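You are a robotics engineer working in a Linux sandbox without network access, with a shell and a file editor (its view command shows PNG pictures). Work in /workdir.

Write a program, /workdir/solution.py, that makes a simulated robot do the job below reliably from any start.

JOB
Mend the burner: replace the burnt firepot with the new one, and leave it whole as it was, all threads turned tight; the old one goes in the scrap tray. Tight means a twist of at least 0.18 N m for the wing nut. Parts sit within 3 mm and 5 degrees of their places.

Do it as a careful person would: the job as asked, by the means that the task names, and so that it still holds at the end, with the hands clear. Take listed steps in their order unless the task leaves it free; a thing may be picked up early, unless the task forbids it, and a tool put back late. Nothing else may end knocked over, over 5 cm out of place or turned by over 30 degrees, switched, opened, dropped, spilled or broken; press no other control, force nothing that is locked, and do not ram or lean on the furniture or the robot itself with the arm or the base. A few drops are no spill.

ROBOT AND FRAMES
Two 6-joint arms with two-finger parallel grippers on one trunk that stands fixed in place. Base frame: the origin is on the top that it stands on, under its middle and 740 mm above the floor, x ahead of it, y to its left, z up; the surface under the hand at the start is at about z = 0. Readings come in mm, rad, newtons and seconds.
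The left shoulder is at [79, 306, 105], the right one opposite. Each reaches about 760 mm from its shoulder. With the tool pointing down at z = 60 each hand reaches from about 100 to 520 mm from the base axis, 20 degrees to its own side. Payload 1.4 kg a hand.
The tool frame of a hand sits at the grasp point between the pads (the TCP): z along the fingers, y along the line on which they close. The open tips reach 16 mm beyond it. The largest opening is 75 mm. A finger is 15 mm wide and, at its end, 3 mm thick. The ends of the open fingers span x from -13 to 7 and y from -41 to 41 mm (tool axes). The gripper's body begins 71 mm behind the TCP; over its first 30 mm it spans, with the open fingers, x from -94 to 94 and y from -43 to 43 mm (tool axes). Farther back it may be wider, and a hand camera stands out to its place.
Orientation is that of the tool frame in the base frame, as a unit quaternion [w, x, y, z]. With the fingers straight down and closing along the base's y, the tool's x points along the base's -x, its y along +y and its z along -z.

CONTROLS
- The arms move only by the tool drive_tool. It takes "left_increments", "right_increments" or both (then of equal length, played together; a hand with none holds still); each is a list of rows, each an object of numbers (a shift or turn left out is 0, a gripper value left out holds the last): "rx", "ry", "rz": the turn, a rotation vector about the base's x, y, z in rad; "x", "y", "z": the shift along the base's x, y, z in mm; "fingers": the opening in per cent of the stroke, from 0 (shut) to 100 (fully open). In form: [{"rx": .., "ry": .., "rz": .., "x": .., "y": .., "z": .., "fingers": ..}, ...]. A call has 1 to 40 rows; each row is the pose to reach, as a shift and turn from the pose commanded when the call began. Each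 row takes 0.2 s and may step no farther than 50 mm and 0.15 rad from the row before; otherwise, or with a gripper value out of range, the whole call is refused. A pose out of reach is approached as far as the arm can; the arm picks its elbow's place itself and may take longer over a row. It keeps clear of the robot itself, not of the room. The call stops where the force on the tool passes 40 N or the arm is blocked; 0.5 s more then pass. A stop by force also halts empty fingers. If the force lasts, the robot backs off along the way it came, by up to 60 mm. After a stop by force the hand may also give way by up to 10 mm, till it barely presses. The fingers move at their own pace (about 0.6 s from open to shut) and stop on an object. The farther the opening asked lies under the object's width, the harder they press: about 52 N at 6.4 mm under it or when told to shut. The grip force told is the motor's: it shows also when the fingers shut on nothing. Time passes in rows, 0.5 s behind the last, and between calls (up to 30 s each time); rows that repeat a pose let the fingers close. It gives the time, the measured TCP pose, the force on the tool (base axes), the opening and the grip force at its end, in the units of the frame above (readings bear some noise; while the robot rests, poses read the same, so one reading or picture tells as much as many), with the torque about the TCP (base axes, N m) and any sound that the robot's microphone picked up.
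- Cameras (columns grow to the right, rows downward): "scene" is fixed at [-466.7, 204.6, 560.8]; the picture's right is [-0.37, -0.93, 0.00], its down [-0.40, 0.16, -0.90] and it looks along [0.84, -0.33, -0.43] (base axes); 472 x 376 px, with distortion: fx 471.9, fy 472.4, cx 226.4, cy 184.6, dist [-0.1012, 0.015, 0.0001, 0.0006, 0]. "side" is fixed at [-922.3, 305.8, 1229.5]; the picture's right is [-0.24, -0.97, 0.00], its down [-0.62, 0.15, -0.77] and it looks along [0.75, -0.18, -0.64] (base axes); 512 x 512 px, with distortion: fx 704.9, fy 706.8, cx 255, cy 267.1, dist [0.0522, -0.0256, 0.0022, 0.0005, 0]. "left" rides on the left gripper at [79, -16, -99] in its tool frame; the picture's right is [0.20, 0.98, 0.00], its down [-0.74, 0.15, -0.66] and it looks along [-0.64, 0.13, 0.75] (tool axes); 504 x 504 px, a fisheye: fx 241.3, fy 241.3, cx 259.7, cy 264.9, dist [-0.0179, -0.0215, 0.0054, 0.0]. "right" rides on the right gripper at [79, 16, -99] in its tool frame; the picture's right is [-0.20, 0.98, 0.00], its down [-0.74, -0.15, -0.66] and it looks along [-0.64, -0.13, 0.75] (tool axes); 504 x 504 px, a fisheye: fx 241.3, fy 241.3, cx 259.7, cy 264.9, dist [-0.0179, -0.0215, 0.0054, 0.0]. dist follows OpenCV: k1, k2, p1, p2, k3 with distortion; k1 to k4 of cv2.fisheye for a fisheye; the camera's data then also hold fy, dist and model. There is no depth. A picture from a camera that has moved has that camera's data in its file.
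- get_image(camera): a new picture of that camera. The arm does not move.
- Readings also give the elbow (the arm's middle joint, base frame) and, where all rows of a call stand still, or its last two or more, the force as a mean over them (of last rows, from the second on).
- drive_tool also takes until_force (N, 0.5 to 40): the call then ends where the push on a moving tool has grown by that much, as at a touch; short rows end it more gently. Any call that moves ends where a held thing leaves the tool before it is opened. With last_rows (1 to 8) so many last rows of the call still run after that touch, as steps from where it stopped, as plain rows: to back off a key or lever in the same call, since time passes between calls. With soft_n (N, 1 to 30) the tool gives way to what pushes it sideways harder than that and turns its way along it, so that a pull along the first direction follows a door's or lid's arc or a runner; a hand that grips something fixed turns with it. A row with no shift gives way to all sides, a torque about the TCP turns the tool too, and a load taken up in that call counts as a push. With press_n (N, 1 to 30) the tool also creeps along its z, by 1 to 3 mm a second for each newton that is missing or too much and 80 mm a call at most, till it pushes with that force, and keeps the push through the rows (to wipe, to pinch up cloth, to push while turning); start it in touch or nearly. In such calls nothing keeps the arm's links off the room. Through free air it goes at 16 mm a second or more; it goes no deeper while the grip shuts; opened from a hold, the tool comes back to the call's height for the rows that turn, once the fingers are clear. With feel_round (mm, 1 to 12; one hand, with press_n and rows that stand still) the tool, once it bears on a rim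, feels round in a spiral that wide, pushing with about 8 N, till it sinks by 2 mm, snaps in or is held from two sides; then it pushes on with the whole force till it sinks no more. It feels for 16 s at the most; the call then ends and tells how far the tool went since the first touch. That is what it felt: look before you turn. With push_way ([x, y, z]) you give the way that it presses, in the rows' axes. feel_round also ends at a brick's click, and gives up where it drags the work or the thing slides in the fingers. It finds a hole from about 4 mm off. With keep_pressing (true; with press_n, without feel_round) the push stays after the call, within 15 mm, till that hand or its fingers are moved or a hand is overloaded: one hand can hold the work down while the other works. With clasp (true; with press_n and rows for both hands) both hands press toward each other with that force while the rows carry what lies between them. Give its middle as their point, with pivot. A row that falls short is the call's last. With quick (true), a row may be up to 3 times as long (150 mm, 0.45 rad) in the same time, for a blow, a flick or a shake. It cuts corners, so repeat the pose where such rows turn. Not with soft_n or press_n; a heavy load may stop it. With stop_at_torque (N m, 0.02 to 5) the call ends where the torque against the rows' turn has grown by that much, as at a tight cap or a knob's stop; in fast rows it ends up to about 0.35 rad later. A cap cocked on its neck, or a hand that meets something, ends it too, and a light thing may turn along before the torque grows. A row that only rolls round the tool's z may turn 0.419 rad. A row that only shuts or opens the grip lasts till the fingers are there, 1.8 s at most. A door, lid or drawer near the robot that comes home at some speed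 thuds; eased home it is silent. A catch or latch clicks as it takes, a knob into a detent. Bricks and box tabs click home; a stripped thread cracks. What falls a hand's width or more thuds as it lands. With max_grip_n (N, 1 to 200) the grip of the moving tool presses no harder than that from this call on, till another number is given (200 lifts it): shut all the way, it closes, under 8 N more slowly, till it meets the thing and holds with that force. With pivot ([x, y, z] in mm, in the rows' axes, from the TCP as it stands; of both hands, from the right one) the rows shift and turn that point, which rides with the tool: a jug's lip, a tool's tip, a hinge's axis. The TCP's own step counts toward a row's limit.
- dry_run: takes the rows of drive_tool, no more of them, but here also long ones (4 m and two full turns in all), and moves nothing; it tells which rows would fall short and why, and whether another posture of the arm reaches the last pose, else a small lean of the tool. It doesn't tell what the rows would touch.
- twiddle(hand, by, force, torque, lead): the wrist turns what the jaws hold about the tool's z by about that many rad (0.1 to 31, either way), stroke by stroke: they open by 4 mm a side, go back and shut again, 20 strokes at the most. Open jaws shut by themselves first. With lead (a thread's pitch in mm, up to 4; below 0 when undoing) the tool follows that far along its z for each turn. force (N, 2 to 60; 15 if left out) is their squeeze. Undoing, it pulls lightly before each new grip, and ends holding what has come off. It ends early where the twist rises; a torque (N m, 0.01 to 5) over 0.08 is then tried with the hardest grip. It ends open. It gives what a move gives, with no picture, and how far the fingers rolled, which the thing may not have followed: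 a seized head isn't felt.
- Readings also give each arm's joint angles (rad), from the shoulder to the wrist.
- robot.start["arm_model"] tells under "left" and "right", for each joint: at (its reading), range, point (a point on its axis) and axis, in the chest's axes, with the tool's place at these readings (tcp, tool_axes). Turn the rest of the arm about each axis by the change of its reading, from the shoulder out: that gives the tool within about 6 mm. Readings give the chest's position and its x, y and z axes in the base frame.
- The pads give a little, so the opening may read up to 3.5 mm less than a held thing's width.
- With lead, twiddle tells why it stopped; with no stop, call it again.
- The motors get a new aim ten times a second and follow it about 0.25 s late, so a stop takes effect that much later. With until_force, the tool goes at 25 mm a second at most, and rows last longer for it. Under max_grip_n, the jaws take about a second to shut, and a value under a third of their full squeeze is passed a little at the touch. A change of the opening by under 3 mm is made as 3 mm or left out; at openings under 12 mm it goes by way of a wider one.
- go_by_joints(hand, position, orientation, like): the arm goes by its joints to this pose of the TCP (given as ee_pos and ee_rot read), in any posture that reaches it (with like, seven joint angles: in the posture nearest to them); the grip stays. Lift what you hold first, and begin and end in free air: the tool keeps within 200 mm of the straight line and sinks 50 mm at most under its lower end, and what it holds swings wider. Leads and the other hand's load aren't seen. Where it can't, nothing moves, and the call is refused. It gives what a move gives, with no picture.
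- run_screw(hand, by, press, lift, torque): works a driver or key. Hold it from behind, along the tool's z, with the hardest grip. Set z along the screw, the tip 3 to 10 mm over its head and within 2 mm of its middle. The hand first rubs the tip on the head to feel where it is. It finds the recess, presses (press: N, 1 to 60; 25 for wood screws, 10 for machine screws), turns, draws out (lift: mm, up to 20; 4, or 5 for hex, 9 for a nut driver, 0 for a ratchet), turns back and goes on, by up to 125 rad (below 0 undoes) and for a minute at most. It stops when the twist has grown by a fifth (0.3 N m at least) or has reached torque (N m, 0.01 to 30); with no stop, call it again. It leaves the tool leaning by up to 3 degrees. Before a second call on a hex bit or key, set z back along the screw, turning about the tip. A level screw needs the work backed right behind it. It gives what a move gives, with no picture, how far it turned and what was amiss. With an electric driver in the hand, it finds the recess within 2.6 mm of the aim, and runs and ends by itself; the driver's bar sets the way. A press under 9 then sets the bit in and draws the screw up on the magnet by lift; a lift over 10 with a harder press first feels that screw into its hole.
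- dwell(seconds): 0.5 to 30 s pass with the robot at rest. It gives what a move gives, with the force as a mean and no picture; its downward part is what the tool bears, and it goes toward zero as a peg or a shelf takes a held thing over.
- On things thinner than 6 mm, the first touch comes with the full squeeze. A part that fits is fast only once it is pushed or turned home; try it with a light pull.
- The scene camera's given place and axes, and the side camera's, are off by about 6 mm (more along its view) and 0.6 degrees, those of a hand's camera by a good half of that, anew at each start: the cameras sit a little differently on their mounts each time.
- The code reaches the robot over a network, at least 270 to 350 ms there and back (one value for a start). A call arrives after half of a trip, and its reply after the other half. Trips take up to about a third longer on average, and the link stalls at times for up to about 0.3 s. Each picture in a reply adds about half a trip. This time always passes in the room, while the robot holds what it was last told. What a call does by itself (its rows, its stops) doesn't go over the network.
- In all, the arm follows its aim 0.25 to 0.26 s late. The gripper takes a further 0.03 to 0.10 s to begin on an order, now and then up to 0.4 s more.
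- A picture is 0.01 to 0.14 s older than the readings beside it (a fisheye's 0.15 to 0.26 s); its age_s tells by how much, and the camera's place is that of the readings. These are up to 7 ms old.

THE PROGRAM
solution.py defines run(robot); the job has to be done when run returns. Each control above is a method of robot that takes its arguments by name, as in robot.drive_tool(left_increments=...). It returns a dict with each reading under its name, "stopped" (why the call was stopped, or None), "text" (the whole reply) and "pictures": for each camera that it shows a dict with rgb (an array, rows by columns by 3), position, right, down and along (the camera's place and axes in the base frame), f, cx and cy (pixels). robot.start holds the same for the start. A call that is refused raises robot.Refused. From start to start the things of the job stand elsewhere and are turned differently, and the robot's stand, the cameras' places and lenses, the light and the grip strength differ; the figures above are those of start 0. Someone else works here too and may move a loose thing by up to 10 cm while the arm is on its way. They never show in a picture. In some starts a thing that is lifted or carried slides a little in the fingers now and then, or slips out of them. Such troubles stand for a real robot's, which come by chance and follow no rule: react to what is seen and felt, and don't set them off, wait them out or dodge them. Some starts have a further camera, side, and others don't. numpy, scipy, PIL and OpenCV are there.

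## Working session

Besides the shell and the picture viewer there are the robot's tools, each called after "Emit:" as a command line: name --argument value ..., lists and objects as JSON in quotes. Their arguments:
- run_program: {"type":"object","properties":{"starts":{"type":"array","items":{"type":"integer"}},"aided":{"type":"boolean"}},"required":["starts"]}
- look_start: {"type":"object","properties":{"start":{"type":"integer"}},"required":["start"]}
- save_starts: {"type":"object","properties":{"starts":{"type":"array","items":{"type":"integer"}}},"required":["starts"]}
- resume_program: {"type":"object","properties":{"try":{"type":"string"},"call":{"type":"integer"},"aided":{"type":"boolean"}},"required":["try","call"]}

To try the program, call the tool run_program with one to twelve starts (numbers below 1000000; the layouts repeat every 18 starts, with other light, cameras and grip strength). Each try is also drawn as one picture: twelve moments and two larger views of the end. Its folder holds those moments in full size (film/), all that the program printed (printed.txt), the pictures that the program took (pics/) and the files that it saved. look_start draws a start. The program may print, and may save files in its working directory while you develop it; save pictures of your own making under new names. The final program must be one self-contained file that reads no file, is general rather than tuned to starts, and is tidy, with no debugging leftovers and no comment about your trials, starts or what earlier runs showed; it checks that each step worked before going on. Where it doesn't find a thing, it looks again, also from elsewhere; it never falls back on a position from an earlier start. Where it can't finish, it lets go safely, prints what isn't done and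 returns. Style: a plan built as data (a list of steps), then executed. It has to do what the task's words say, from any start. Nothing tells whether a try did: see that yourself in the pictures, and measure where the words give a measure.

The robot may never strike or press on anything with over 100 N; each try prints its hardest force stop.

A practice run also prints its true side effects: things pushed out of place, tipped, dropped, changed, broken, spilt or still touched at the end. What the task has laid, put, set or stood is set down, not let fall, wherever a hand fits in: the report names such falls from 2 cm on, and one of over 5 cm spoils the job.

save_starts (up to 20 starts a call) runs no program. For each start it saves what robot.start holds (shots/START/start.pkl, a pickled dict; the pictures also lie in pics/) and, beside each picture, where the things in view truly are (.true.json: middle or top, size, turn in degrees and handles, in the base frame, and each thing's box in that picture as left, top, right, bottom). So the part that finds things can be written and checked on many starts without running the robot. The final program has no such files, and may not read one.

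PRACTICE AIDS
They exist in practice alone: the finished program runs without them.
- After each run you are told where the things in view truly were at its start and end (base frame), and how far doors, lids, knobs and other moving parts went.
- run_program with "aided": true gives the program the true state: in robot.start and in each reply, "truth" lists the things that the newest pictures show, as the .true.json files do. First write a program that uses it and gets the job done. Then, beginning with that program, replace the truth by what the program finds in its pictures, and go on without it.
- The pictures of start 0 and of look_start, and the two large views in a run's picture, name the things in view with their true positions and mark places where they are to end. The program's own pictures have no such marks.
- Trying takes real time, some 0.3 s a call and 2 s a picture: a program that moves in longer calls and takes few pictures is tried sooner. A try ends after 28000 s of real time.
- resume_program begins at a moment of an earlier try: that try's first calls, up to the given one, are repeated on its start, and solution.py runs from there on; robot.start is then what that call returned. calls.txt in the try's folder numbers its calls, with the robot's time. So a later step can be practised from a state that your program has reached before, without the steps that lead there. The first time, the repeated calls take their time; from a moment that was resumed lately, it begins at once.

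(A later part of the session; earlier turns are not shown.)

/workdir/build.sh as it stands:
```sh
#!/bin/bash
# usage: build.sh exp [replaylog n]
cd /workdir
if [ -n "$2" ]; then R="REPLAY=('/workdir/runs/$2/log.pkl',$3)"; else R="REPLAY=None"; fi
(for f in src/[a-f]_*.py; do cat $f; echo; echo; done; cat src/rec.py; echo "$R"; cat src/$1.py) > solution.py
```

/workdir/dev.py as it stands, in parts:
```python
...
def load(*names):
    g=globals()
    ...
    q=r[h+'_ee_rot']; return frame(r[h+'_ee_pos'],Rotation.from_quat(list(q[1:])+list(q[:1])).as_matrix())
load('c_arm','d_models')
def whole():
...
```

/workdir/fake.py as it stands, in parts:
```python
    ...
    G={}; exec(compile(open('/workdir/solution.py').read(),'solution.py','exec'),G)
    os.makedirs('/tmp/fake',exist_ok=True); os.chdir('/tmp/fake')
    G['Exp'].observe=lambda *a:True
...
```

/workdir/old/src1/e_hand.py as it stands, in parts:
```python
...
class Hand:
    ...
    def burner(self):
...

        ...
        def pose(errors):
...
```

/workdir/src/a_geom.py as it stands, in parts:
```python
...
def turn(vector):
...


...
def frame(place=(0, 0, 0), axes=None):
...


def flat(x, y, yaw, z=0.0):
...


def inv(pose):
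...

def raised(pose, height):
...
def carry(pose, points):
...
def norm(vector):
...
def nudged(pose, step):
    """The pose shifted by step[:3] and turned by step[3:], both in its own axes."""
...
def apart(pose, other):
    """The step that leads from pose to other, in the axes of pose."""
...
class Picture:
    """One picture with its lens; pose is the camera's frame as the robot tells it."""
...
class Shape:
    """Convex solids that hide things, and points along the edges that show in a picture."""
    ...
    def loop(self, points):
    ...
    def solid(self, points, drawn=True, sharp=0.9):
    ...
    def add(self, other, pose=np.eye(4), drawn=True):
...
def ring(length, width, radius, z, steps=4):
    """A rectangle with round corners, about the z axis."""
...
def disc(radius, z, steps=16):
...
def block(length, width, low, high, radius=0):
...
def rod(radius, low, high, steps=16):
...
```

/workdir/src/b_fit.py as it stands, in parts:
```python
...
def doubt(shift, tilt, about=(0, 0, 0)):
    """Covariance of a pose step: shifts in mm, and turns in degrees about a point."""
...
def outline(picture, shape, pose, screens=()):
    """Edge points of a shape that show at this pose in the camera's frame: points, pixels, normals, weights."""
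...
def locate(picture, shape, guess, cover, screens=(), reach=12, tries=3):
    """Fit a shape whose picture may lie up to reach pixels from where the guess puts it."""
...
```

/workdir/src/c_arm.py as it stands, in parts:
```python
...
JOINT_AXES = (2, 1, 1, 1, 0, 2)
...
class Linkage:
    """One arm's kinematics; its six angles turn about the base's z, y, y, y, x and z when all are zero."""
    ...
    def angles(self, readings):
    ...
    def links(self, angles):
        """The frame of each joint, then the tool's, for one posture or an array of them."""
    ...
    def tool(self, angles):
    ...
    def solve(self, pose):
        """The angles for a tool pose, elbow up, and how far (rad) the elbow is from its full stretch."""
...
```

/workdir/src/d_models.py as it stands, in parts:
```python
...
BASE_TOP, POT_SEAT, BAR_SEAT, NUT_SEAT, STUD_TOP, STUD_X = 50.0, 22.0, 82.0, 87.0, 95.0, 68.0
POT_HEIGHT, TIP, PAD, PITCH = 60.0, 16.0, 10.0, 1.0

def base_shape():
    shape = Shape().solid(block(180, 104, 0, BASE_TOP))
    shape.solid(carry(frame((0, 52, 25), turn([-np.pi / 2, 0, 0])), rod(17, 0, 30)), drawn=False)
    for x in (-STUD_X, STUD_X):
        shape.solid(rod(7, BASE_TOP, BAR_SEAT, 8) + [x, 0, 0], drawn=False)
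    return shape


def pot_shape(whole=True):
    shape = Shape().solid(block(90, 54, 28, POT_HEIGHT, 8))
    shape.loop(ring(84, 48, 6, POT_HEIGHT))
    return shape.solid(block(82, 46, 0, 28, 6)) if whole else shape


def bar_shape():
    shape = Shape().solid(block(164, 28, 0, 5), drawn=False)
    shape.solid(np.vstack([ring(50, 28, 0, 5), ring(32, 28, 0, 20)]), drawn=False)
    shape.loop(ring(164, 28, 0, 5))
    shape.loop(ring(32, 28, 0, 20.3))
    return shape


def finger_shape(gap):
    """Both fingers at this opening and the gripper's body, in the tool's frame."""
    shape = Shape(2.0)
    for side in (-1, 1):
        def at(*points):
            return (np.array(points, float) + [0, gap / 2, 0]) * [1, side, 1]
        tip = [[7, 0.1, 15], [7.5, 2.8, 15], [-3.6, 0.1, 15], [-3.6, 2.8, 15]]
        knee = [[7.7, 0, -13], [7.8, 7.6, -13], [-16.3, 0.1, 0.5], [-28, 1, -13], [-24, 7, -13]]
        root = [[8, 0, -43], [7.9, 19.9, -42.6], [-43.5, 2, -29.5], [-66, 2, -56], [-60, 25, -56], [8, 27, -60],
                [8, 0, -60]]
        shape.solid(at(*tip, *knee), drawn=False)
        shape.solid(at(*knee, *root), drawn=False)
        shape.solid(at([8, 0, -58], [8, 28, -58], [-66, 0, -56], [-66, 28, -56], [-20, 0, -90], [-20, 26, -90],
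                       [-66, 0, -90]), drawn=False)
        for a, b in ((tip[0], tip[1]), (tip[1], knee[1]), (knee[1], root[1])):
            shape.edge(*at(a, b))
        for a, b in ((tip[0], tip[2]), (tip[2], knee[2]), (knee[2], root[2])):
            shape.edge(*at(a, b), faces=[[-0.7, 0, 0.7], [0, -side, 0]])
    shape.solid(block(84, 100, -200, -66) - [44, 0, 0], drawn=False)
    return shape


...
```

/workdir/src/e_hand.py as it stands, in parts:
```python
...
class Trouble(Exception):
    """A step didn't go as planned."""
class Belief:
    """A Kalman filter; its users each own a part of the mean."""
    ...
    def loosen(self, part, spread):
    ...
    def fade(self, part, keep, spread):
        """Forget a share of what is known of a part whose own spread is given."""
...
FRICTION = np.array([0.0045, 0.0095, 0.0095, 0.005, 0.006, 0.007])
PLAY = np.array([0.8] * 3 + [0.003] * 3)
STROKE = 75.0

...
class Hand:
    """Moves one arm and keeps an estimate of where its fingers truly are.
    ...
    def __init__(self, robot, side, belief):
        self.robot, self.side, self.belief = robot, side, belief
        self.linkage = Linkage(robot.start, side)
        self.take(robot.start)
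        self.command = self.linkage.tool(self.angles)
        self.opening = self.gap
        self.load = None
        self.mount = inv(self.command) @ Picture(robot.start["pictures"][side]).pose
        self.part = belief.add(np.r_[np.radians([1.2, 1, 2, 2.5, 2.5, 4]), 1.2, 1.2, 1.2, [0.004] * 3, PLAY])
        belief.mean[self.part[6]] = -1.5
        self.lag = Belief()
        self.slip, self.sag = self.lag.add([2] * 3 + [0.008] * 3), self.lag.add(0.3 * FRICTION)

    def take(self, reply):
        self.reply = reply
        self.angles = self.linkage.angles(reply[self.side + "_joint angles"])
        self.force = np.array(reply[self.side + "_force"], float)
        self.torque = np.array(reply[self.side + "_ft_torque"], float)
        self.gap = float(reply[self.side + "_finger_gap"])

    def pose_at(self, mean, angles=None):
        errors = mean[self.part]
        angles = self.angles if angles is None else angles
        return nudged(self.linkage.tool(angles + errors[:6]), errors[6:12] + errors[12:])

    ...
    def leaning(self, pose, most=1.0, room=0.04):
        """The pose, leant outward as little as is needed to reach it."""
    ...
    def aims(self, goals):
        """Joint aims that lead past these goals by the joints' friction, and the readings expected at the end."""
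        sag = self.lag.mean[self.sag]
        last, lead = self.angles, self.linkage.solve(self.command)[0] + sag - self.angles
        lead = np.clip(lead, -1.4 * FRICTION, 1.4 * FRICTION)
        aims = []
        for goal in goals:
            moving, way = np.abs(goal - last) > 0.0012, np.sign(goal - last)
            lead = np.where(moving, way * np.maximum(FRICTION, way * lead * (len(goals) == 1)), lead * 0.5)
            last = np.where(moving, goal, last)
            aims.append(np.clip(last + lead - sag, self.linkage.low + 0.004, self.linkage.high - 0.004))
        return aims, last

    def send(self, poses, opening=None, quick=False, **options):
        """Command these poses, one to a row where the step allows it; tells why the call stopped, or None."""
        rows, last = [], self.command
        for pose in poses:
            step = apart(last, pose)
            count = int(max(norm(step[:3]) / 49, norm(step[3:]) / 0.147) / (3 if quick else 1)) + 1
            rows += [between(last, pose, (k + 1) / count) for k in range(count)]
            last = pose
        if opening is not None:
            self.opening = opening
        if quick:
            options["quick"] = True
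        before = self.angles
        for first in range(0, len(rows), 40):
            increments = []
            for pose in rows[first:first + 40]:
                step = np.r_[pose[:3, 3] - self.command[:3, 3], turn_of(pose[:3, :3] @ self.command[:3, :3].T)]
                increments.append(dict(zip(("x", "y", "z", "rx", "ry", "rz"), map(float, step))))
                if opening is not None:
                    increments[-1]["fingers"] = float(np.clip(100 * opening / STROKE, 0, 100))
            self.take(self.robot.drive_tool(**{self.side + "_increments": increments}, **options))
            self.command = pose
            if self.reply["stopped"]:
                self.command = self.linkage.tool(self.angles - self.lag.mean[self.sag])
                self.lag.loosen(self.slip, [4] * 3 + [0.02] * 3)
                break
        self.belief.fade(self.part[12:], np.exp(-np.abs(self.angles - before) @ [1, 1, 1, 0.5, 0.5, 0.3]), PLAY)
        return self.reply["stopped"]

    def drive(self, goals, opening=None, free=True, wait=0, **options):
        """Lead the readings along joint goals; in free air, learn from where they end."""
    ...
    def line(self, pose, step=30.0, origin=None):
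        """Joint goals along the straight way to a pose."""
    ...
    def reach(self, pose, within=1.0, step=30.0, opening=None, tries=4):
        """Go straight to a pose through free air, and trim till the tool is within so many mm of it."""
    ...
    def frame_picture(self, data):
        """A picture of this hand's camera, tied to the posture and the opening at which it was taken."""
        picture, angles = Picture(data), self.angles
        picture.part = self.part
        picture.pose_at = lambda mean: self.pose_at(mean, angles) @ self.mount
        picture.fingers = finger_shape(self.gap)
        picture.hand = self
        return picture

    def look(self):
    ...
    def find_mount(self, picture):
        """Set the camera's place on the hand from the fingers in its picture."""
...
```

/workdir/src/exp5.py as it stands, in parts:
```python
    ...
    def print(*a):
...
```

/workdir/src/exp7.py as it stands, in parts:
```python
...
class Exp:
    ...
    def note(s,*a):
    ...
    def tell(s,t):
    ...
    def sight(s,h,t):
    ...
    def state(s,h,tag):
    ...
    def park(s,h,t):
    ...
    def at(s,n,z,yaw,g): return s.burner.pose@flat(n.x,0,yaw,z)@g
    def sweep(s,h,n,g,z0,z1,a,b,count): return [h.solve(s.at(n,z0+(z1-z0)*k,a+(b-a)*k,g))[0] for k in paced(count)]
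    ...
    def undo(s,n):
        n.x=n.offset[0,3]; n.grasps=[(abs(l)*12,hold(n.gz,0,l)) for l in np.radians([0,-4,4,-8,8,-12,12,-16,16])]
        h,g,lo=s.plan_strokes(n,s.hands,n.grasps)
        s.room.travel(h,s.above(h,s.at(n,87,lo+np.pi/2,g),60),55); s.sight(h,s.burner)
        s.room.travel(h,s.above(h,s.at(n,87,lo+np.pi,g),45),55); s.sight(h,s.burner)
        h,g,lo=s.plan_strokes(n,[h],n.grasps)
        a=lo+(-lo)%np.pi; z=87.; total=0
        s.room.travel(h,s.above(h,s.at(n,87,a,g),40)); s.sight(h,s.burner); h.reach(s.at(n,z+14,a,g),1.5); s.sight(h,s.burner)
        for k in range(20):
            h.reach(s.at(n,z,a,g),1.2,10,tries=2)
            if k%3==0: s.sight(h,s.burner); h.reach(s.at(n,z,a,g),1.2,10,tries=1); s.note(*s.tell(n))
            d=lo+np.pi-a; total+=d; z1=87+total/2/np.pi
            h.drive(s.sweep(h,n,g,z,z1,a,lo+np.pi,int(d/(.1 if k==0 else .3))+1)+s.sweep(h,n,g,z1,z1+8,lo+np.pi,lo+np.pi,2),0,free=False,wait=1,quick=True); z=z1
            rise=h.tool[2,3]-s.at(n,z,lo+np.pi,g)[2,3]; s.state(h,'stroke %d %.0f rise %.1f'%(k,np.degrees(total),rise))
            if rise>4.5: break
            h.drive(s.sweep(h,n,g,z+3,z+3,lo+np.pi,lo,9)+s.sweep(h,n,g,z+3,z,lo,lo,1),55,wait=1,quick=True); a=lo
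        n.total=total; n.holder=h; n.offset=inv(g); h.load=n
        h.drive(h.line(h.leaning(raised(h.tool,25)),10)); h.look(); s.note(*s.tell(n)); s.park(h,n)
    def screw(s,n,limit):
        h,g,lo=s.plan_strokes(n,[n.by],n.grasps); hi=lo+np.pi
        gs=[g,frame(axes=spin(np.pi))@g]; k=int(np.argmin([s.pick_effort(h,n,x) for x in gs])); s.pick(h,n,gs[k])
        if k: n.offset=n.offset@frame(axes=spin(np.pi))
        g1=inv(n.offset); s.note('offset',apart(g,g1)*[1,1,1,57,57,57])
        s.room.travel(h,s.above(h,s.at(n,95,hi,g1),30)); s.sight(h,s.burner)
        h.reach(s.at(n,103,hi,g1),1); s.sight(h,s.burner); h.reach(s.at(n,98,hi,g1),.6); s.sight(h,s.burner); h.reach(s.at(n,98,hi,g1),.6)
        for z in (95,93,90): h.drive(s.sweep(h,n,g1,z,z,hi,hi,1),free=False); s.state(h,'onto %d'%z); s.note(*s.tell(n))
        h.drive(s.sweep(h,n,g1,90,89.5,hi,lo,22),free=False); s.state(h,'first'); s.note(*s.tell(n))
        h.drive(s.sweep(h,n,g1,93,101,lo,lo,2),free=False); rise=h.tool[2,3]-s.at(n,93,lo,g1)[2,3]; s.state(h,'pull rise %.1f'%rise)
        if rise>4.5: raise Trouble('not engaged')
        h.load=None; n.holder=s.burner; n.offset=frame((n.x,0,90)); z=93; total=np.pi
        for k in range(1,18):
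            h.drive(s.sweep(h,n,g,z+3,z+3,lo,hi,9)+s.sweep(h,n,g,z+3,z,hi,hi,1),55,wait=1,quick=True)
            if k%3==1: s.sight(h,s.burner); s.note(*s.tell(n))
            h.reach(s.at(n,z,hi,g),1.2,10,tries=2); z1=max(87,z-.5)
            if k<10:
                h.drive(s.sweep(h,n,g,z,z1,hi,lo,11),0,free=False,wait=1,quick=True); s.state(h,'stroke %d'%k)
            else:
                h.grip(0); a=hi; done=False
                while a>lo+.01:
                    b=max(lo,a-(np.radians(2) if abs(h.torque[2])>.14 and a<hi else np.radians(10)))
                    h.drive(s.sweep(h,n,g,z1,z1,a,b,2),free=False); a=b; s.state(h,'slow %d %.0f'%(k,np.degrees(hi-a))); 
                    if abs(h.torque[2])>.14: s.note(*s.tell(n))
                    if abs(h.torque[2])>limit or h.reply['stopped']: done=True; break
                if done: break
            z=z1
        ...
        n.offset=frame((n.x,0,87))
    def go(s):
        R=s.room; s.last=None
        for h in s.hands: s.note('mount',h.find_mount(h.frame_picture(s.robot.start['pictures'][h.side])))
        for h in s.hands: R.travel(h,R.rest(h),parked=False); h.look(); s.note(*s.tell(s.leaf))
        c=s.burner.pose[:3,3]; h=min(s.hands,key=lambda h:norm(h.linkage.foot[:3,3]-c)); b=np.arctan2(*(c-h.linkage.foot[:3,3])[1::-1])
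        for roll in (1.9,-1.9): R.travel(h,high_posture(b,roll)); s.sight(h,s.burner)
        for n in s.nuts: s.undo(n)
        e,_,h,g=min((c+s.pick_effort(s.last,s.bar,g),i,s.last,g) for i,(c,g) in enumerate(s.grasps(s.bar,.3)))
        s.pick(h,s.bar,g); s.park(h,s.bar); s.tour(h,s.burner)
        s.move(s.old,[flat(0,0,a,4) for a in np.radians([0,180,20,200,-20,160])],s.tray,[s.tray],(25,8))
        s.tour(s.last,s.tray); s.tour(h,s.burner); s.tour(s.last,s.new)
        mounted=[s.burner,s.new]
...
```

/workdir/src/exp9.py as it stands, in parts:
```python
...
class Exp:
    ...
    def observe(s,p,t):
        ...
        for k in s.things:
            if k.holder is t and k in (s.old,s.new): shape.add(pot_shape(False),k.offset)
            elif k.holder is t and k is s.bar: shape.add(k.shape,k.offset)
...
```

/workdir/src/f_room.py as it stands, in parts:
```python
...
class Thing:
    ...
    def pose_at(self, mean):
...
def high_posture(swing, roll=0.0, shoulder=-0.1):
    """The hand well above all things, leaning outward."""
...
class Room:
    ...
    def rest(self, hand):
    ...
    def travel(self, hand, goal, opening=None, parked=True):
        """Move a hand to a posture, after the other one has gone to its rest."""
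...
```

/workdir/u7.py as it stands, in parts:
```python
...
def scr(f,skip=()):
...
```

View /workdir/pics/z.png

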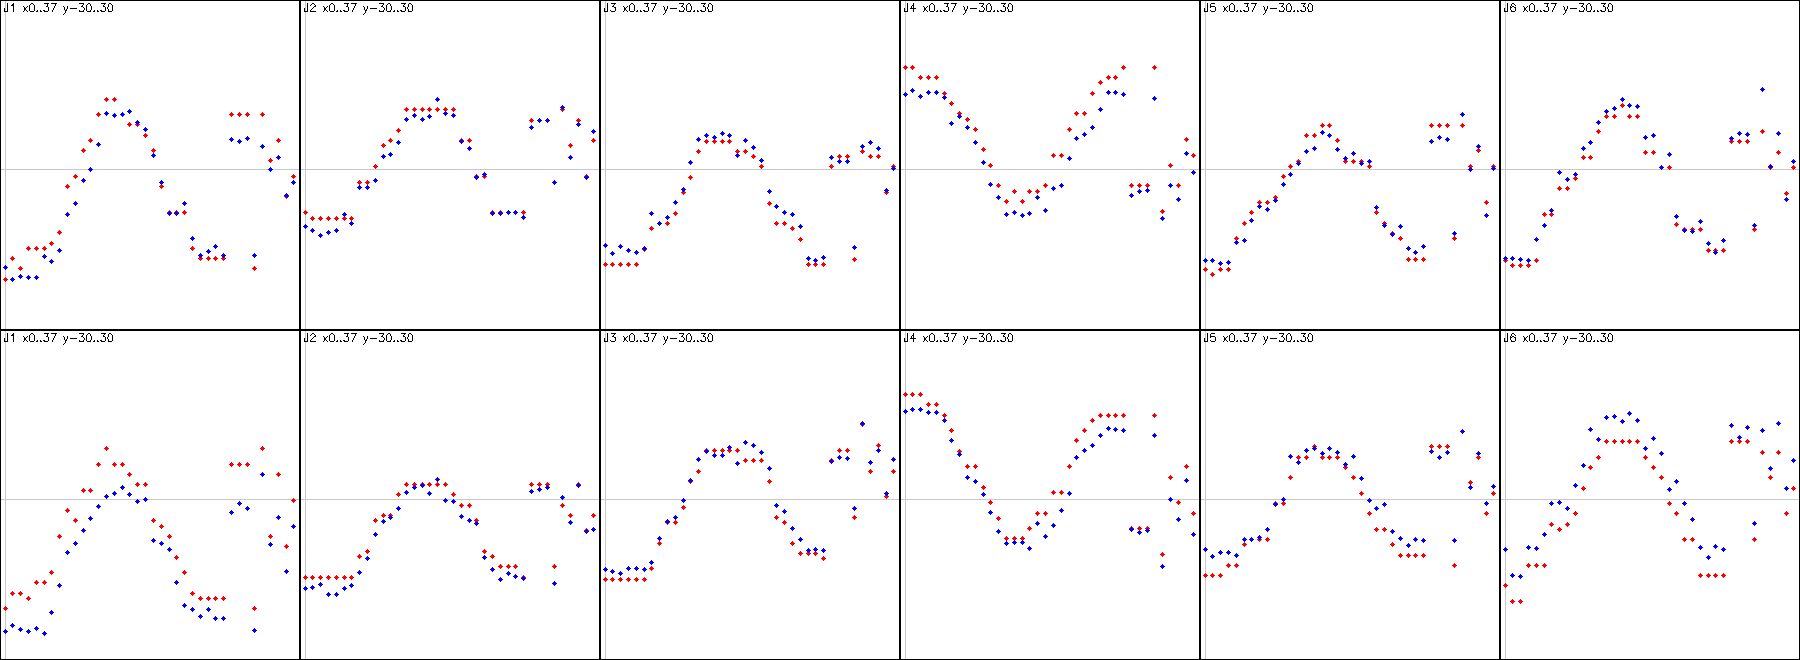

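```bash
cd /workdir && python - <<'E'
s=open('src/d_models.py').read()
a=s.index('def base_shape'); b=s.index('def finger_shape')
s=s[:a]+'''def base_shape():
    """The burner's base with its air tube, the pocket's mouth, the pillars and the studs."""
    shape = Shape().solid(block(180, 104, 0, BASE_TOP))
    shape.solid(carry(frame((0, 52, 24.5), turn([-np.pi / 2, 0, 0])), rod(18, 0, 30)))
    shape.loop(ring(84.5, 48.4, 0, BASE_TOP + 0.2))
    for x in (-STUD_X, STUD_X):
        shape.solid(rod(7.8, BASE_TOP, BAR_SEAT, 6) + [x, 0, 0], sharp=1.3)
        shape.solid(rod(2.5, BAR_SEAT, STUD_TOP, 8) + [x, 0, 0], drawn=False)
    return shape


def pot_shape():
    shape = Shape().solid(block(90, 54, 28, POT_HEIGHT, 8)).solid(block(80, 44, 0, 28, 4))
    shape.loop(ring(84, 48, 6, POT_HEIGHT + 0.2))
    return shape


def bar_shape():
    shape = Shape().solid(block(164, 28, 0, 5))
    shape.solid(np.vstack([ring(52, 24, 0, 5.1), ring(32, 24, 0, 20)]), sharp=0.6)
    for x in (-STUD_X, STUD_X):
        shape.loop(disc(4, 5.2, 8) + [x, 0, 0])
    return shape


'''+s[b:]
open('src/d_models.py','w').write(s)
E
sed -i 's/pot_shape(False)/pot_shape()/' dev.py src/exp7.py src/exp9.py
cat > u14.py <<'E'
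from u7 import *
SH={'burner base':base_shape(),'burnt firepot':pot_shape(),'new firepot':pot_shape(),'baffle bar':bar_shape()}
out=[]
for f in F:
    if f['name'] not in SH: continue
    T0=f['poses'][f['key']][0]; s=Shape().add(SH[f['name']]); skip=[]
    for k,(T,h) in f['poses'].items():
        if h==f['name'] and k in SH: s.add(SH[k],inv(T0)@T); skip.append(k)
    fit=locate(f['pic'],s,T0,doubt(4,1.5,(0,0,40)),scr(f,skip),reach=6,tries=2)
    t=[t for t in f['truth'] if t['name']==f['name']]
    if not t or fit.share<.6 or fit.count<80: continue
    t=t[0]; W=flat(t['centre'][0],t['centre'][1],np.radians(t['yaw']),t['foot_top_z'][0])
    if f['name']=='burner base': W=W@frame((0,-15,0))
    out.append(dict(run=f['run'],i=f['i'],side=f['side'],name=f['name'],angles=f['angles'],mount=f['mount'],W=W,fit=fit.pose,cover=fit.cover,load=[k for k,(T,h) in f['poses'].items() if h=='hand'],share=fit.share))
pickle.dump(out,open('true8.pkl','wb')); print(len(out),np.mean([o['share'] for o in out]))
E
python u14.py
cat > u15.py <<'E'
from dev import *
O=pickle.load(open('true8.pkl','rb'))
keys=sorted({(o['run'],o['side']) for o in O}); keys=[k for k in keys if sum((o['run'],o['side'])==k for o in O)>12]
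def lever(K,q):
    Ls=K.links(q); m=[(Ls[1,:3,3]+Ls[2,:3,3])/2,(Ls[2,:3,3]+Ls[3,:3,3])/2,Ls[4,:3,3],carry(Ls[6],[-30,0,-100])]; w=[1.4,1.,.5,.9]; first=[1,2,3,5]
    return np.array([sum(wi*np.cross(p-Ls[j,:3,3],[0,0,-1])@Ls[j,:3,JOINT_AXES[j]] for p,wi,f in zip(m,w,first) if f>=j)/102 for j in range(6)])
for mode in ('const','flex'):
  print(mode)
  for k in keys:
    os_=[o for o in O if (o['run'],o['side'])==k]; K=Linkage(pickle.load(open('shots/%s/start.pkl'%k[0][9:],'rb')),k[1]); names=sorted({o['name'] for o in os_})
    lv=np.array([lever(K,o['angles']) for o in os_])
    def errs(x): 
        return [apart(o['fit'],inv(nudged(K.tool(o['angles']+x[:6]+(l-[0,5,3,0,0,0])*np.r_[0,x[12:16],0]*(mode=='flex')),x[6:12])@o['mount'])@o['W']@flat(*x[16+3*names.index(o['name']):][:3])) for o,l in zip(os_,lv)]
    def res(x):
        return np.r_[np.concatenate([np.linalg.solve(np.linalg.cholesky(4*o['cover']+doubt(.8,.15,inv(o['fit'])[:3,3]*.5)),e) for o,e in zip(os_,errs(x))]),x[:6]/.06,x[6:9]/1.5,x[9:12]/.005,x[12:16]/.02,x[16:]/np.tile([.5,.5,.006],len(names))]
    r=least_squares(res,np.zeros(16+3*len(names)),x_scale=np.r_[[.01]*6,1,1,1,[.01]*7,[1,1,.01]*len(names)],loss='soft_l1'); E=np.array(errs(r.x))
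    print(k[0][4:],k[1],len(os_),'cost %.1f'%(2*r.cost/len(os_)),'off',np.degrees(r.x[:6]).round(1),r.x[6:9].round(1),'flex',(r.x[12:16]*1e3).round(1),'rms',E[:,:3].std(0).round(1),np.degrees(E[:,3:]).std(0).round(2))
E
python u15.py
```

```text
199 0.7706957080767254
const
start0 left 33 cost 4.8 off [-0.7  0.5 -0.3  0.6  0.6 -2.2] [-1.5  0.4  0.2] flex [0. 0. 0. 0.] rms [1.1 1.  0.9] [0.48 0.34 0.24]
start12 right 23 cost 3.7 off [-1.4  0.5 -0.2  2.1  1.5  0.1] [-1.3  0.3  1. ] flex [-0. -0. -0. -0.] rms [1.  1.  0.6] [0.11 0.3  0.16]
start16 right 23 cost 6.2 off [-0.2  0.6 -0.3  3.  -0.8  1.2] [-1.3  0.2  1.3] flex [ 0.  0. -0.  0.] rms [1.5 1.1 0.6] [0.11 0.4  0.19]
start3 right 44 cost 7.6 off [-2.1  1.3 -0.9  2.8  2.2  1.7] [-0.9  0.5  0.5] flex [-0.  0. -0.  0.] rms [1.2 1.4 1.3] [0.71 0.42 0.21]
start5 right 23 cost 3.9 off [ 0.3  0.5 -0.4  0.9 -1.5 -0.9] [-1.   0.3 -0.3] flex [ 0. -0.  0. -0.] rms [1.  0.8 0.8] [0.17 0.17 0.14]
start9 right 33 cost 5.4 off [-1.9  0.9 -1.   2.9  1.4 -0.1] [-1.   0.1  3.7] flex [ 0.  0.  0. -0.] rms [1.3 1.3 1. ] [0.55 0.33 0.19]
flex
start0 left 33 cost 4.1 off [-0.7  0.5 -1.9  0.5  0.6 -2.3] [-1.2  0.4  0.2] flex [ 0.5 18.3 11.1 -0.5] rms [0.8 0.9 0.9] [0.47 0.31 0.24]
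start12 right 23 cost 3.1 off [-1.4  0.2 -0.2  1.9  1.5  0. ] [-1.1  0.3  0.4] flex [1.5 3.1 7.9 9.8] rms [0.8 0.4 0.6] [0.1  0.28 0.16]
start16 right 23 cost 5.2 off [-0.1  0.2 -0.4  2.7 -0.8  1. ] [-1.1  0.3  0.3] flex [ 2.   7.3 12.3  8.3] rms [1.2 0.4 0.7] [0.12 0.38 0.19]
start3 right 44 cost 7.0 off [-2.1  1.7 -2.2  2.7  2.2  1.9] [-0.6  0.7 -0.1] flex [-1.8 10.3 13.2  2.8] rms [1.4 0.8 1.1] [0.77 0.44 0.21]
start5 right 23 cost 2.9 off [ 0.3  1.  -2.9  0.9 -1.6 -1. ] [-0.4 -0.1 -0.4] flex [-1.7 23.6 12.3 17. ] rms [0.7 0.6 0.5] [0.2  0.22 0.14]
start9 right 33 cost 4.4 off [-1.9  0.4 -0.2  2.4  1.5 -0.3] [-1.2  0.2  1.8] flex [ 1.6  1.6  9.4 -1.1] rms [1.1 0.8 0.8] [0.46 0.27 0.18]
```

```bash
cd /workdir && cat > u16.py <<'E'
from dev import *
load('e_hand')
class R: pass
out=[]; WH=whole(); POT=pot_shape()
for run in sorted(os.listdir('runs')):
    if not run.startswith(('007','004')): continue
    L=pickle.load(open(f'runs/{run}/log.pkl','rb')); r0=R(); r0.start=L[0][2]; B=Belief(); H={k:Hand(r0,k,B) for k in('left','right')}
    for h in H.values(): h.find_mount(h.frame_picture(r0.start['pictures'][h.side])); B.mean[h.part[1:4]]=np.radians([.7,-.5,2])
    n=0
    for i,(nm,k,r) in enumerate(L):
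        if nm=='drive_tool':
            for h in H.values(): h.take(r)
        if nm!='get_image' or k['camera'] not in H: continue
        h=H[k['camera']]; p=h.frame_picture(r['pictures'][h.side]); cam=p.pose_at(B.mean)
        for t in r.get('truth',[]):
            if t['name'] not in('burner base','new firepot'): continue
            W=flat(t['centre'][0],t['centre'][1],np.radians(t['yaw']))@frame((0,-15*(t['name']=='burner base'),0)); s=WH if t['name']=='burner base' else POT
            g=inv(cam)@W
            if len(outline(p,s,g,[(p.fingers,inv(h.mount),2)])[0])<60: continue
            f=locate(p,s,g,doubt(5,2.5,inv(g)[:3,3]),[(p.fingers,inv(h.mount),2)],reach=25)
            if f.share>.62 and f.count>(90 if s is WH else 45): out.append(dict(run=run,i=i,side=h.side,name=t['name'],angles=h.angles,mount=h.mount,W=W,fit=f.pose,cover=f.cover,load=[],share=f.share)); n+=1
    print(run,n,end='; ')
pickle.dump(out,open('true7.pkl','wb'))
E
python u16.py; cat > u17.py <<'E'
from dev import *
O=pickle.load(open('true8.pkl','rb'))+pickle.load(open('true7.pkl','rb'))
keys=sorted({(o['run'].split('start')[1],o['side']) for o in O}); 
def lever(K,q):
    Ls=K.links(q); m=[(Ls[1,:3,3]+Ls[2,:3,3])/2,(Ls[2,:3,3]+Ls[3,:3,3])/2,Ls[4,:3,3],carry(Ls[6],[-30,0,-100])]; w=[1.4,1.,.5,.9]; first=[1,2,3,5]
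    return np.array([sum(wi*np.cross(p-Ls[j,:3,3],[0,0,-1])@Ls[j,:3,JOINT_AXES[j]] for p,wi,f in zip(m,w,first) if f>=j)/102 for j in range(6)])
# linearised joint problem
blocks=[]
for k in keys:
    os_=[o for o in O if (o['run'].split('start')[1],o['side'])==k]
    if len(os_)<4: continue
    K=Linkage(pickle.load(open('shots/%s/start.pkl'%k[0],'rb')),k[1]); names=sorted({o['name']+str(o['W'][:2,3].round(-1)) for o in os_}); x0=np.r_[np.radians([0,.7,-.5,2,0,0]),np.zeros(6+3*len(names))]; rows=[]
    for o in os_:
        j=12+3*names.index(o['name']+str(o['W'][:2,3].round(-1)))
        e=lambda x: apart(o['fit'],inv(nudged(K.tool(o['angles']+x[:6]),x[6:12])@o['mount'])@o['W']@flat(*x[j:j+3]))
        e0=e(x0); J=np.array([(e(x0+1e-5*w)-e0)/1e-5 for w in np.eye(len(x0))]).T
        C=np.linalg.cholesky(4*o['cover']+J[:,:6]@np.diag([.003,.001,.001,.0015,.002,.002])**2@J[:,:6].T+doubt(.3,.1))
        rows.append((np.linalg.solve(C,e0),np.linalg.solve(C,J),lever(K,o['angles'])))
    blocks.append((k,rows,x0,len(names)))
def solve(flex,show=False):
    tot=0;X=[]
    for k,rows,x0,nn in blocks:
        pr=np.r_[[.05]*6,1.5,.7,1.5,[.004]*3,np.tile([.4,.4,.005],nn)]; w=np.ones(len(rows))
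        E=np.array([e+J[:,:6]@((l-[0,5,3,1,0,0])*flex) for e,J,l in rows]); Js=np.array([r[1] for r in rows])
        for it in range(4):
            A=np.einsum('n,nij,nik->jk',w,Js,Js)+np.diag(pr**-2.); x=-np.linalg.solve(A,np.einsum('n,nij,ni->j',w,Js,E)); c=((E+Js@x)**2).sum(1); w=1/(1+c/15)
        tot+=15*np.log1p(c/15).sum(); X.append((x0+x)[:12])
        if show: print(k,len(rows),'%.1f'%np.median(c),np.degrees(X[-1][:6]).round(1),X[-1][6:9].round(1),np.degrees(np.sqrt(np.diag(np.linalg.inv(A)))[:6]).round(1))
    if show: X=np.array(X)*np.r_[[57.3]*6,1,1,1,[57.3]*3]; print(X.mean(0),X.std(0),sep='\n')
    return tot
from scipy.optimize import minimize
print(solve(np.zeros(6)))
r=minimize(lambda f:solve(np.r_[0,f]*1e-3),np.zeros(5),method='Powell',options=dict(xtol=.05,ftol=1e-4)); print(r.x,r.fun)
solve(np.r_[0,r.x]*1e-3,True)
K=Linkage(pickle.load(open('shots/0/start.pkl','rb')),'left'); print(np.array([l for b in blocks for e,J,l in b[1]]).mean(0),np.array([l for b in blocks for e,J,l in b[1]]).std(0))
E
python u17.py
```

```text
Traceback (most recent call last):
  File "/workdir/u16.py", line 7, in <module>
    L=pickle.load(open(f'runs/{run}/log.pkl','rb')); r0=R(); r0.start=L[0][2]; B=Belief(); H={k:Hand(r0,k,B) for k in('left','right')}
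                                                                                 ^^^^^^
NameError: name 'Belief' is not defined
Traceback (most recent call last):
  File "/workdir/u17.py", line 2, in <module>
    O=pickle.load(open('true8.pkl','rb'))+pickle.load(open('true7.pkl','rb'))
                                                      ~~~~^^^^^^^^^^^^^^^^^^
FileNotFoundError: [Errno 2] No such file or directory: 'true7.pkl'
```

```bash
cd /workdir && sed -i "s/^load('c_arm','d_models')/load('c_arm','d_models','e_hand')/" dev.py && sed -i "/^load('e_hand')/d" u16.py && python u16.py && python u17.py
```

```text
004_start10 3; 004_start12 44; 004_start16 53; 004_start2 44; 004_start7 21; 004_start9 36; 007_start0 11; 007_start1 19; 007_start10 3; 007_start11 17; 007_start13 12; 007_start2 15; 007_start3 13; 007_start4 7; 007_start5 16; 007_start6 21; 007_start7 11; 007_start8 6; 3658.9826973843883
[-0.25 13.1  10.62 16.55 32.79] 3399.110016901202
('0', 'left') 38 4.5 [-0.6  0.7 -1.8  1.3  0.5 -2.2] [-1.1  0.3  1. ] [0.1 0.1 0.3 0.2 0.1 0.2]
('0', 'right') 18 7.3 [-0.3  0.8 -1.8  1.2  1.2 -1.8] [1.2 1.1 0.5] [0.1 0.2 0.3 0.3 0.1 0.3]
('1', 'left') 11 2.2 [-0.5 -0.1 -1.   0.6  1.3  0.9] [-0.   0.2  0.1] [0.3 0.4 0.7 0.5 0.3 0.3]
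('1', 'right') 8 3.4 [-0.5  0.  -1.   1.1  1.5 -1.1] [ 0.3 -0.4  0.1] [0.5 0.6 0.9 0.6 0.5 0.5]
('10', 'left') 4 36.0 [ 0.8 -2.5  0.7 -2.2 -2.8 -8. ] [-0.2 -0.6  0.8] [0.4 0.4 0.5 0.4 0.3 0.5]
('11', 'left') 8 2.3 [ 0.4 -0.5 -0.3  0.3 -0.1  2.2] [-0.2  0.5  0.1] [0.4 0.4 0.7 0.5 0.3 0.4]
('11', 'right') 9 2.6 [ 0.5 -0.4 -1.1  0.2  0.3 -0.5] [-0.3  0.2  0.1] [0.4 0.5 0.9 0.6 0.4 0.4]
('12', 'right') 67 6.3 [-1.4  1.  -1.5  2.   1.5  0.5] [-0.8  0.6 -1.7] [0.1 0.1 0.2 0.2 0.  0.2]
('13', 'left') 7 1.1 [-0.4  0.  -1.2  0.3  0.2 -1.2] [-0.3 -0.3  0.1] [0.4 0.5 0.8 0.5 0.4 0.4]
('13', 'right') 5 2.3 [-4.4  1.2 -1.1  4.6  2.5  0.6] [ 0.1  0.4 -0.2] [0.6 0.6 0.9 0.6 0.6 0.6]
('16', 'right') 76 10.3 [-0.6  1.9 -2.5  3.  -0.7  1.6] [-0.4  0.5 -0.9] [0.1 0.1 0.2 0.2 0.  0.2]
('2', 'left') 6 3.9 [ 0.8  0.8 -1.1  2.1  0.1 -3.1] [-0.1  0.  -0.1] [0.5 0.6 0.9 0.6 0.5 0.5]
('2', 'right') 53 2.7 [-0.5 -0.3 -1.   0.5  1.7 -0.2] [-1.   0.1  1.1] [0.1 0.1 0.3 0.3 0.  0.2]
('3', 'left') 10 6.7 [ 0.4  1.1 -2.5  3.   2.3  3. ] [-0.4 -0.4  0.1] [0.1 0.2 0.4 0.4 0.1 0.3]
('3', 'right') 55 10.2 [-1.9  1.6 -3.1  3.7  2.3  1.4] [-0.5  0.1  2.2] [0.1 0.1 0.2 0.2 0.1 0.2]
('4', 'right') 5 2.7 [-1.3 -0.1 -0.1  0.6  2.8  0.4] [-0.5  0.4  0.1] [0.5 0.6 0.9 0.6 0.5 0.5]
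('5', 'left') 7 1.6 [-0.7 -0.8 -0.8 -0.6  0.  -1.3] [-0.6  0.   0.2] [0.5 0.6 1.  0.6 0.4 0.4]
('5', 'right') 32 3.0 [ 0.3  0.5 -1.5  1.2 -1.5 -0.7] [-0.8  0.4 -0.7] [0.1 0.1 0.3 0.3 0.1 0.2]
('6', 'left') 6 1.9 [ 0.7 -0.8  0.5  0.9 -1.6 -3.3] [-0.1 -0.   0.2] [0.7 0.7 1.2 0.7 0.6 0.7]
('6', 'right') 15 2.1 [ 0.3  0.4 -1.5  1.3 -1.  -0.9] [ 0.3  0.4 -0. ] [0.3 0.4 0.7 0.5 0.3 0.3]
('7', 'left') 23 10.0 [-2.2 -1.9  0.2 -2.4  1.   2.1] [-2.1  0.1  1.9] [0.1 0.1 0.4 0.3 0.1 0.3]
('7', 'right') 9 2.7 [ 0.7 -1.8  0.9 -1.6  2.9 -3. ] [-1.3  0.   0.5] [0.4 0.6 0.9 0.6 0.4 0.4]
('8', 'right') 5 2.2 [-0.3  1.2 -1.6  1.6 -0.9  2.5] [ 0.   0.4 -0.1] [0.6 0.6 1.  0.6 0.6 0.5]
('9', 'right') 69 6.1 [-1.9  0.8 -1.5  2.6  1.5  0.2] [-0.7  0.7  0.1] [0.1 0.1 0.2 0.2 0.  0.2]
[-0.51  0.12 -1.06  1.06  0.63 -0.48 -0.39  0.2   0.22 -0.03 -0.12 -0.01]
[1.2  1.09 0.98 1.67 1.48 2.35 0.62 0.37 0.79 0.13 0.13 0.04]
[ 0.    5.02  4.55  0.26 -0.01 -0.  ] [0.   1.7  0.18 0.41 0.09 0.03]
```

```bash
cd /workdir && python - <<'E'
s=open('src/e_hand.py').read()
s=s.replace("""PLAY = np.array([0.8] * 3 + [0.003] * 3)
""","""BACKLASH = np.array([0.003, 0.0008, 0.0005, 0.001, 0.0013, 0.001])
JITTER = np.array([0.6] * 3 + [0.002] * 3)
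ERRORS = np.r_[np.radians([1.3, 1.1, 1.0, 1.8, 1.6, 2.5]), 1.0, 0.6, 1.2, [0.003] * 3]
""")
s=s.replace("""        self.linkage = Linkage(robot.start, side)
        self.take(robot.start)
""","""        self.linkage = Linkage(robot.start, side)
        self.geared = self.linkage.angles(robot.start[side + "_joint angles"])
        self.take(robot.start)
""")
s=s.replace("""belief.add(np.r_[np.radians([1.2, 1, 2, 2.5, 2.5, 4]), 1.2, 1.2, 1.2, [0.004] * 3, PLAY])
        belief.mean[self.part[6]] = -1.5
""","""belief.add(np.r_[ERRORS, JITTER])
        belief.mean[self.part[[2, 3, 6]]] = -0.01, 0.015, -0.7
""")
s=s.replace("""        self.force = np.array(""","""        self.geared = np.clip(self.geared, self.angles - BACKLASH, self.angles + BACKLASH)
        self.force = np.array(""")
s=s.replace("angles = self.angles if angles is None else angles\n        return nudged","angles = self.geared if angles is None else angles\n        return nudged")
s=s.replace("picture, angles = Picture(data), self.angles","picture, angles = Picture(data), self.geared")
s=s.replace("""        self.belief.fade(self.part[12:], np.exp(-np.abs(self.angles - before) @ [1, 1, 1, 0.5, 0.5, 0.3]), PLAY)
""","""        moved = np.abs(self.angles - before) @ [1, 1, 1, 0.5, 0.5, 0.3]
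        self.belief.fade(self.part[12:], np.exp(-np.sqrt(20 * moved)), JITTER)
        self.belief.loosen(self.part[:12], 0.08 * np.sqrt(moved) * ERRORS)
""")
s=s.replace("""        aims = []
        for goal in goals:
            moving, way = np.abs(goal - last) > 0.0012, np.sign(goal - last)
            lead = np.where(moving, way * np.maximum(FRICTION, way * lead * (len(goals) == 1)), lead * 0.5)
            last = np.where(moving, goal, last)
""","""        aims, geared = [], self.geared
        for goal in goals:
            moving, way = np.abs(goal - geared) > 0.0012, np.sign(goal - geared)
            lead = np.where(moving, way * FRICTION, lead * 0.5)
            geared, last = np.where(moving, goal, geared), np.where(moving, goal + way * BACKLASH, last)
""")
s=s.replace("""            if self.reply["stopped"]:
                self.command""","""            if self.reply["stopped"] or "press_n" in options:
                self.command""")
open('src/e_hand.py','w').write(s)
s=open('src/exp7.py').read()
s=s.replace("""        h.drive(h.line(h.leaning(raised(h.tool,25)),10)); h.look(); s.note(*s.tell(n)); s.park(h,n)""","""        h.drive(h.line(raised(h.tool,6),10)); h.look(); s.note(*s.tell(n)); return h,g,lo""")
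a=s.index("    def screw(s,n,limit):"); b=s.index("        h.load=None; n.holder=s.burner"); c=s.index("    def go(s):")
s=s[:a]+'''    def trials(s,n,h,g,lo):
        hi=lo+np.pi; rng=np.random.default_rng(1)
        def seen(tag):
            s.sight(h,s.burner); T=inv(s.burner.pose)@n.pose; s.note('RES',tag,T[:3,3]-[n.x,0,0],'F',h.force,'gap',h.gap,h.reply['stopped'],s.tell(n)[1:5])
        for k,(method,r) in enumerate([(m,r) for r in (0,1.5,3) for m in ('press','feel','spiral')]+[('feel',2),('feel',4),('spiral',1)]):
            a=rng.random()*6.3; off=frame((r*np.cos(a),r*np.sin(a),0))
            h.reach(off@s.at(n,100,hi,g),1); s.sight(h,s.burner); h.reach(off@s.at(n,97.5,hi,g),.8); seen('over %s %.1f'%(method,r))
            if method=='feel':
                h.send([h.command]*3,press_n=6,feel_round=4); s.note([l for l in h.reply['text'].split('\\n') if not l.startswith(('left','right','chest','t:'))])
            else:
                h.drive([h.solve(off@s.at(n,z,hi,g))[0] for z in (96,94,92,90)],free=False); seen('pressed')
                if method=='spiral':
                    h.drive([h.solve(frame((q*np.cos(b),q*np.sin(b),0))@off@s.at(n,90,hi,g))[0] for b,q in zip(np.arange(36)*.7,np.r_[np.linspace(1,4,28),np.linspace(4,0,8)])],free=False)
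            seen('after')
            h.drive([h.solve(raised(h.tool,z))[0] for z in (2,5,8)],free=False); s.state(h,'up')
    def screw(s,n,h,g,lo,limit):
        hi=lo+np.pi; g1=g
        for attempt in range(4):
            h.reach(s.at(n,103,hi,g1),1); s.sight(h,s.burner); h.reach(s.at(n,97.5,hi,g1),.7)
            h.send([h.command]*3,press_n=6,feel_round=4); s.state(h,'felt'); s.note(*s.tell(n))
            h.drive(s.sweep(h,n,g1,90,89.5,hi,lo,22),free=False); s.state(h,'first'); s.note(*s.tell(n))
            h.drive(s.sweep(h,n,g1,93,101,lo,lo,2),free=False); rise=h.tool[2,3]-s.at(n,93,lo,g1)[2,3]; s.state(h,'pull rise %.1f'%rise)
            if rise<4.5: break
            h.drive(s.sweep(h,n,g1,104,104,lo,hi,22))
        else: raise Trouble('not engaged')
'''+s[b:c]+'''    def go(s):
        R=s.room; s.last=None
        for h in s.hands: h.find_mount(h.frame_picture(s.robot.start['pictures'][h.side]))
        for h in s.hands: R.travel(h,R.rest(h),parked=False)
        c=s.burner.pose[:3,3]; h=min(s.hands,key=lambda h:norm(h.linkage.foot[:3,3]-c)); b=np.arctan2(*(c-h.linkage.foot[:3,3])[1::-1])
        for roll in (1.9,-1.9): R.travel(h,high_posture(b,roll)); s.sight(h,s.burner)
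        n=s.nuts[1]; h,g,lo=s.undo(n); s.trials(n,h,g,lo)
        l={0:.3,3:.5,5:.8,9:1.2,12:2.,16:.4}[int(__import__('os').getcwd().split('start')[-1])]; s.note('limit',l); s.screw(n,h,g,lo,l)
        R.travel(s.last,R.rest(s.last)); print('done')
'''
open('src/exp10.py','w').write(s)
E
./build.sh exp10; mkdir -p /tmp/fake; sed -i "s#os.makedirs('/tmp/fake',exist_ok=True); os.chdir('/tmp/fake')#os.makedirs('/tmp/fake/start3',exist_ok=True); os.chdir('/tmp/fake/start3')#" fake.py; python fake.py 3 | tail -3
```

```text
done
3 4 ['strok 1.0 right 0.0', 'strok 0.0 right 0.0']
```

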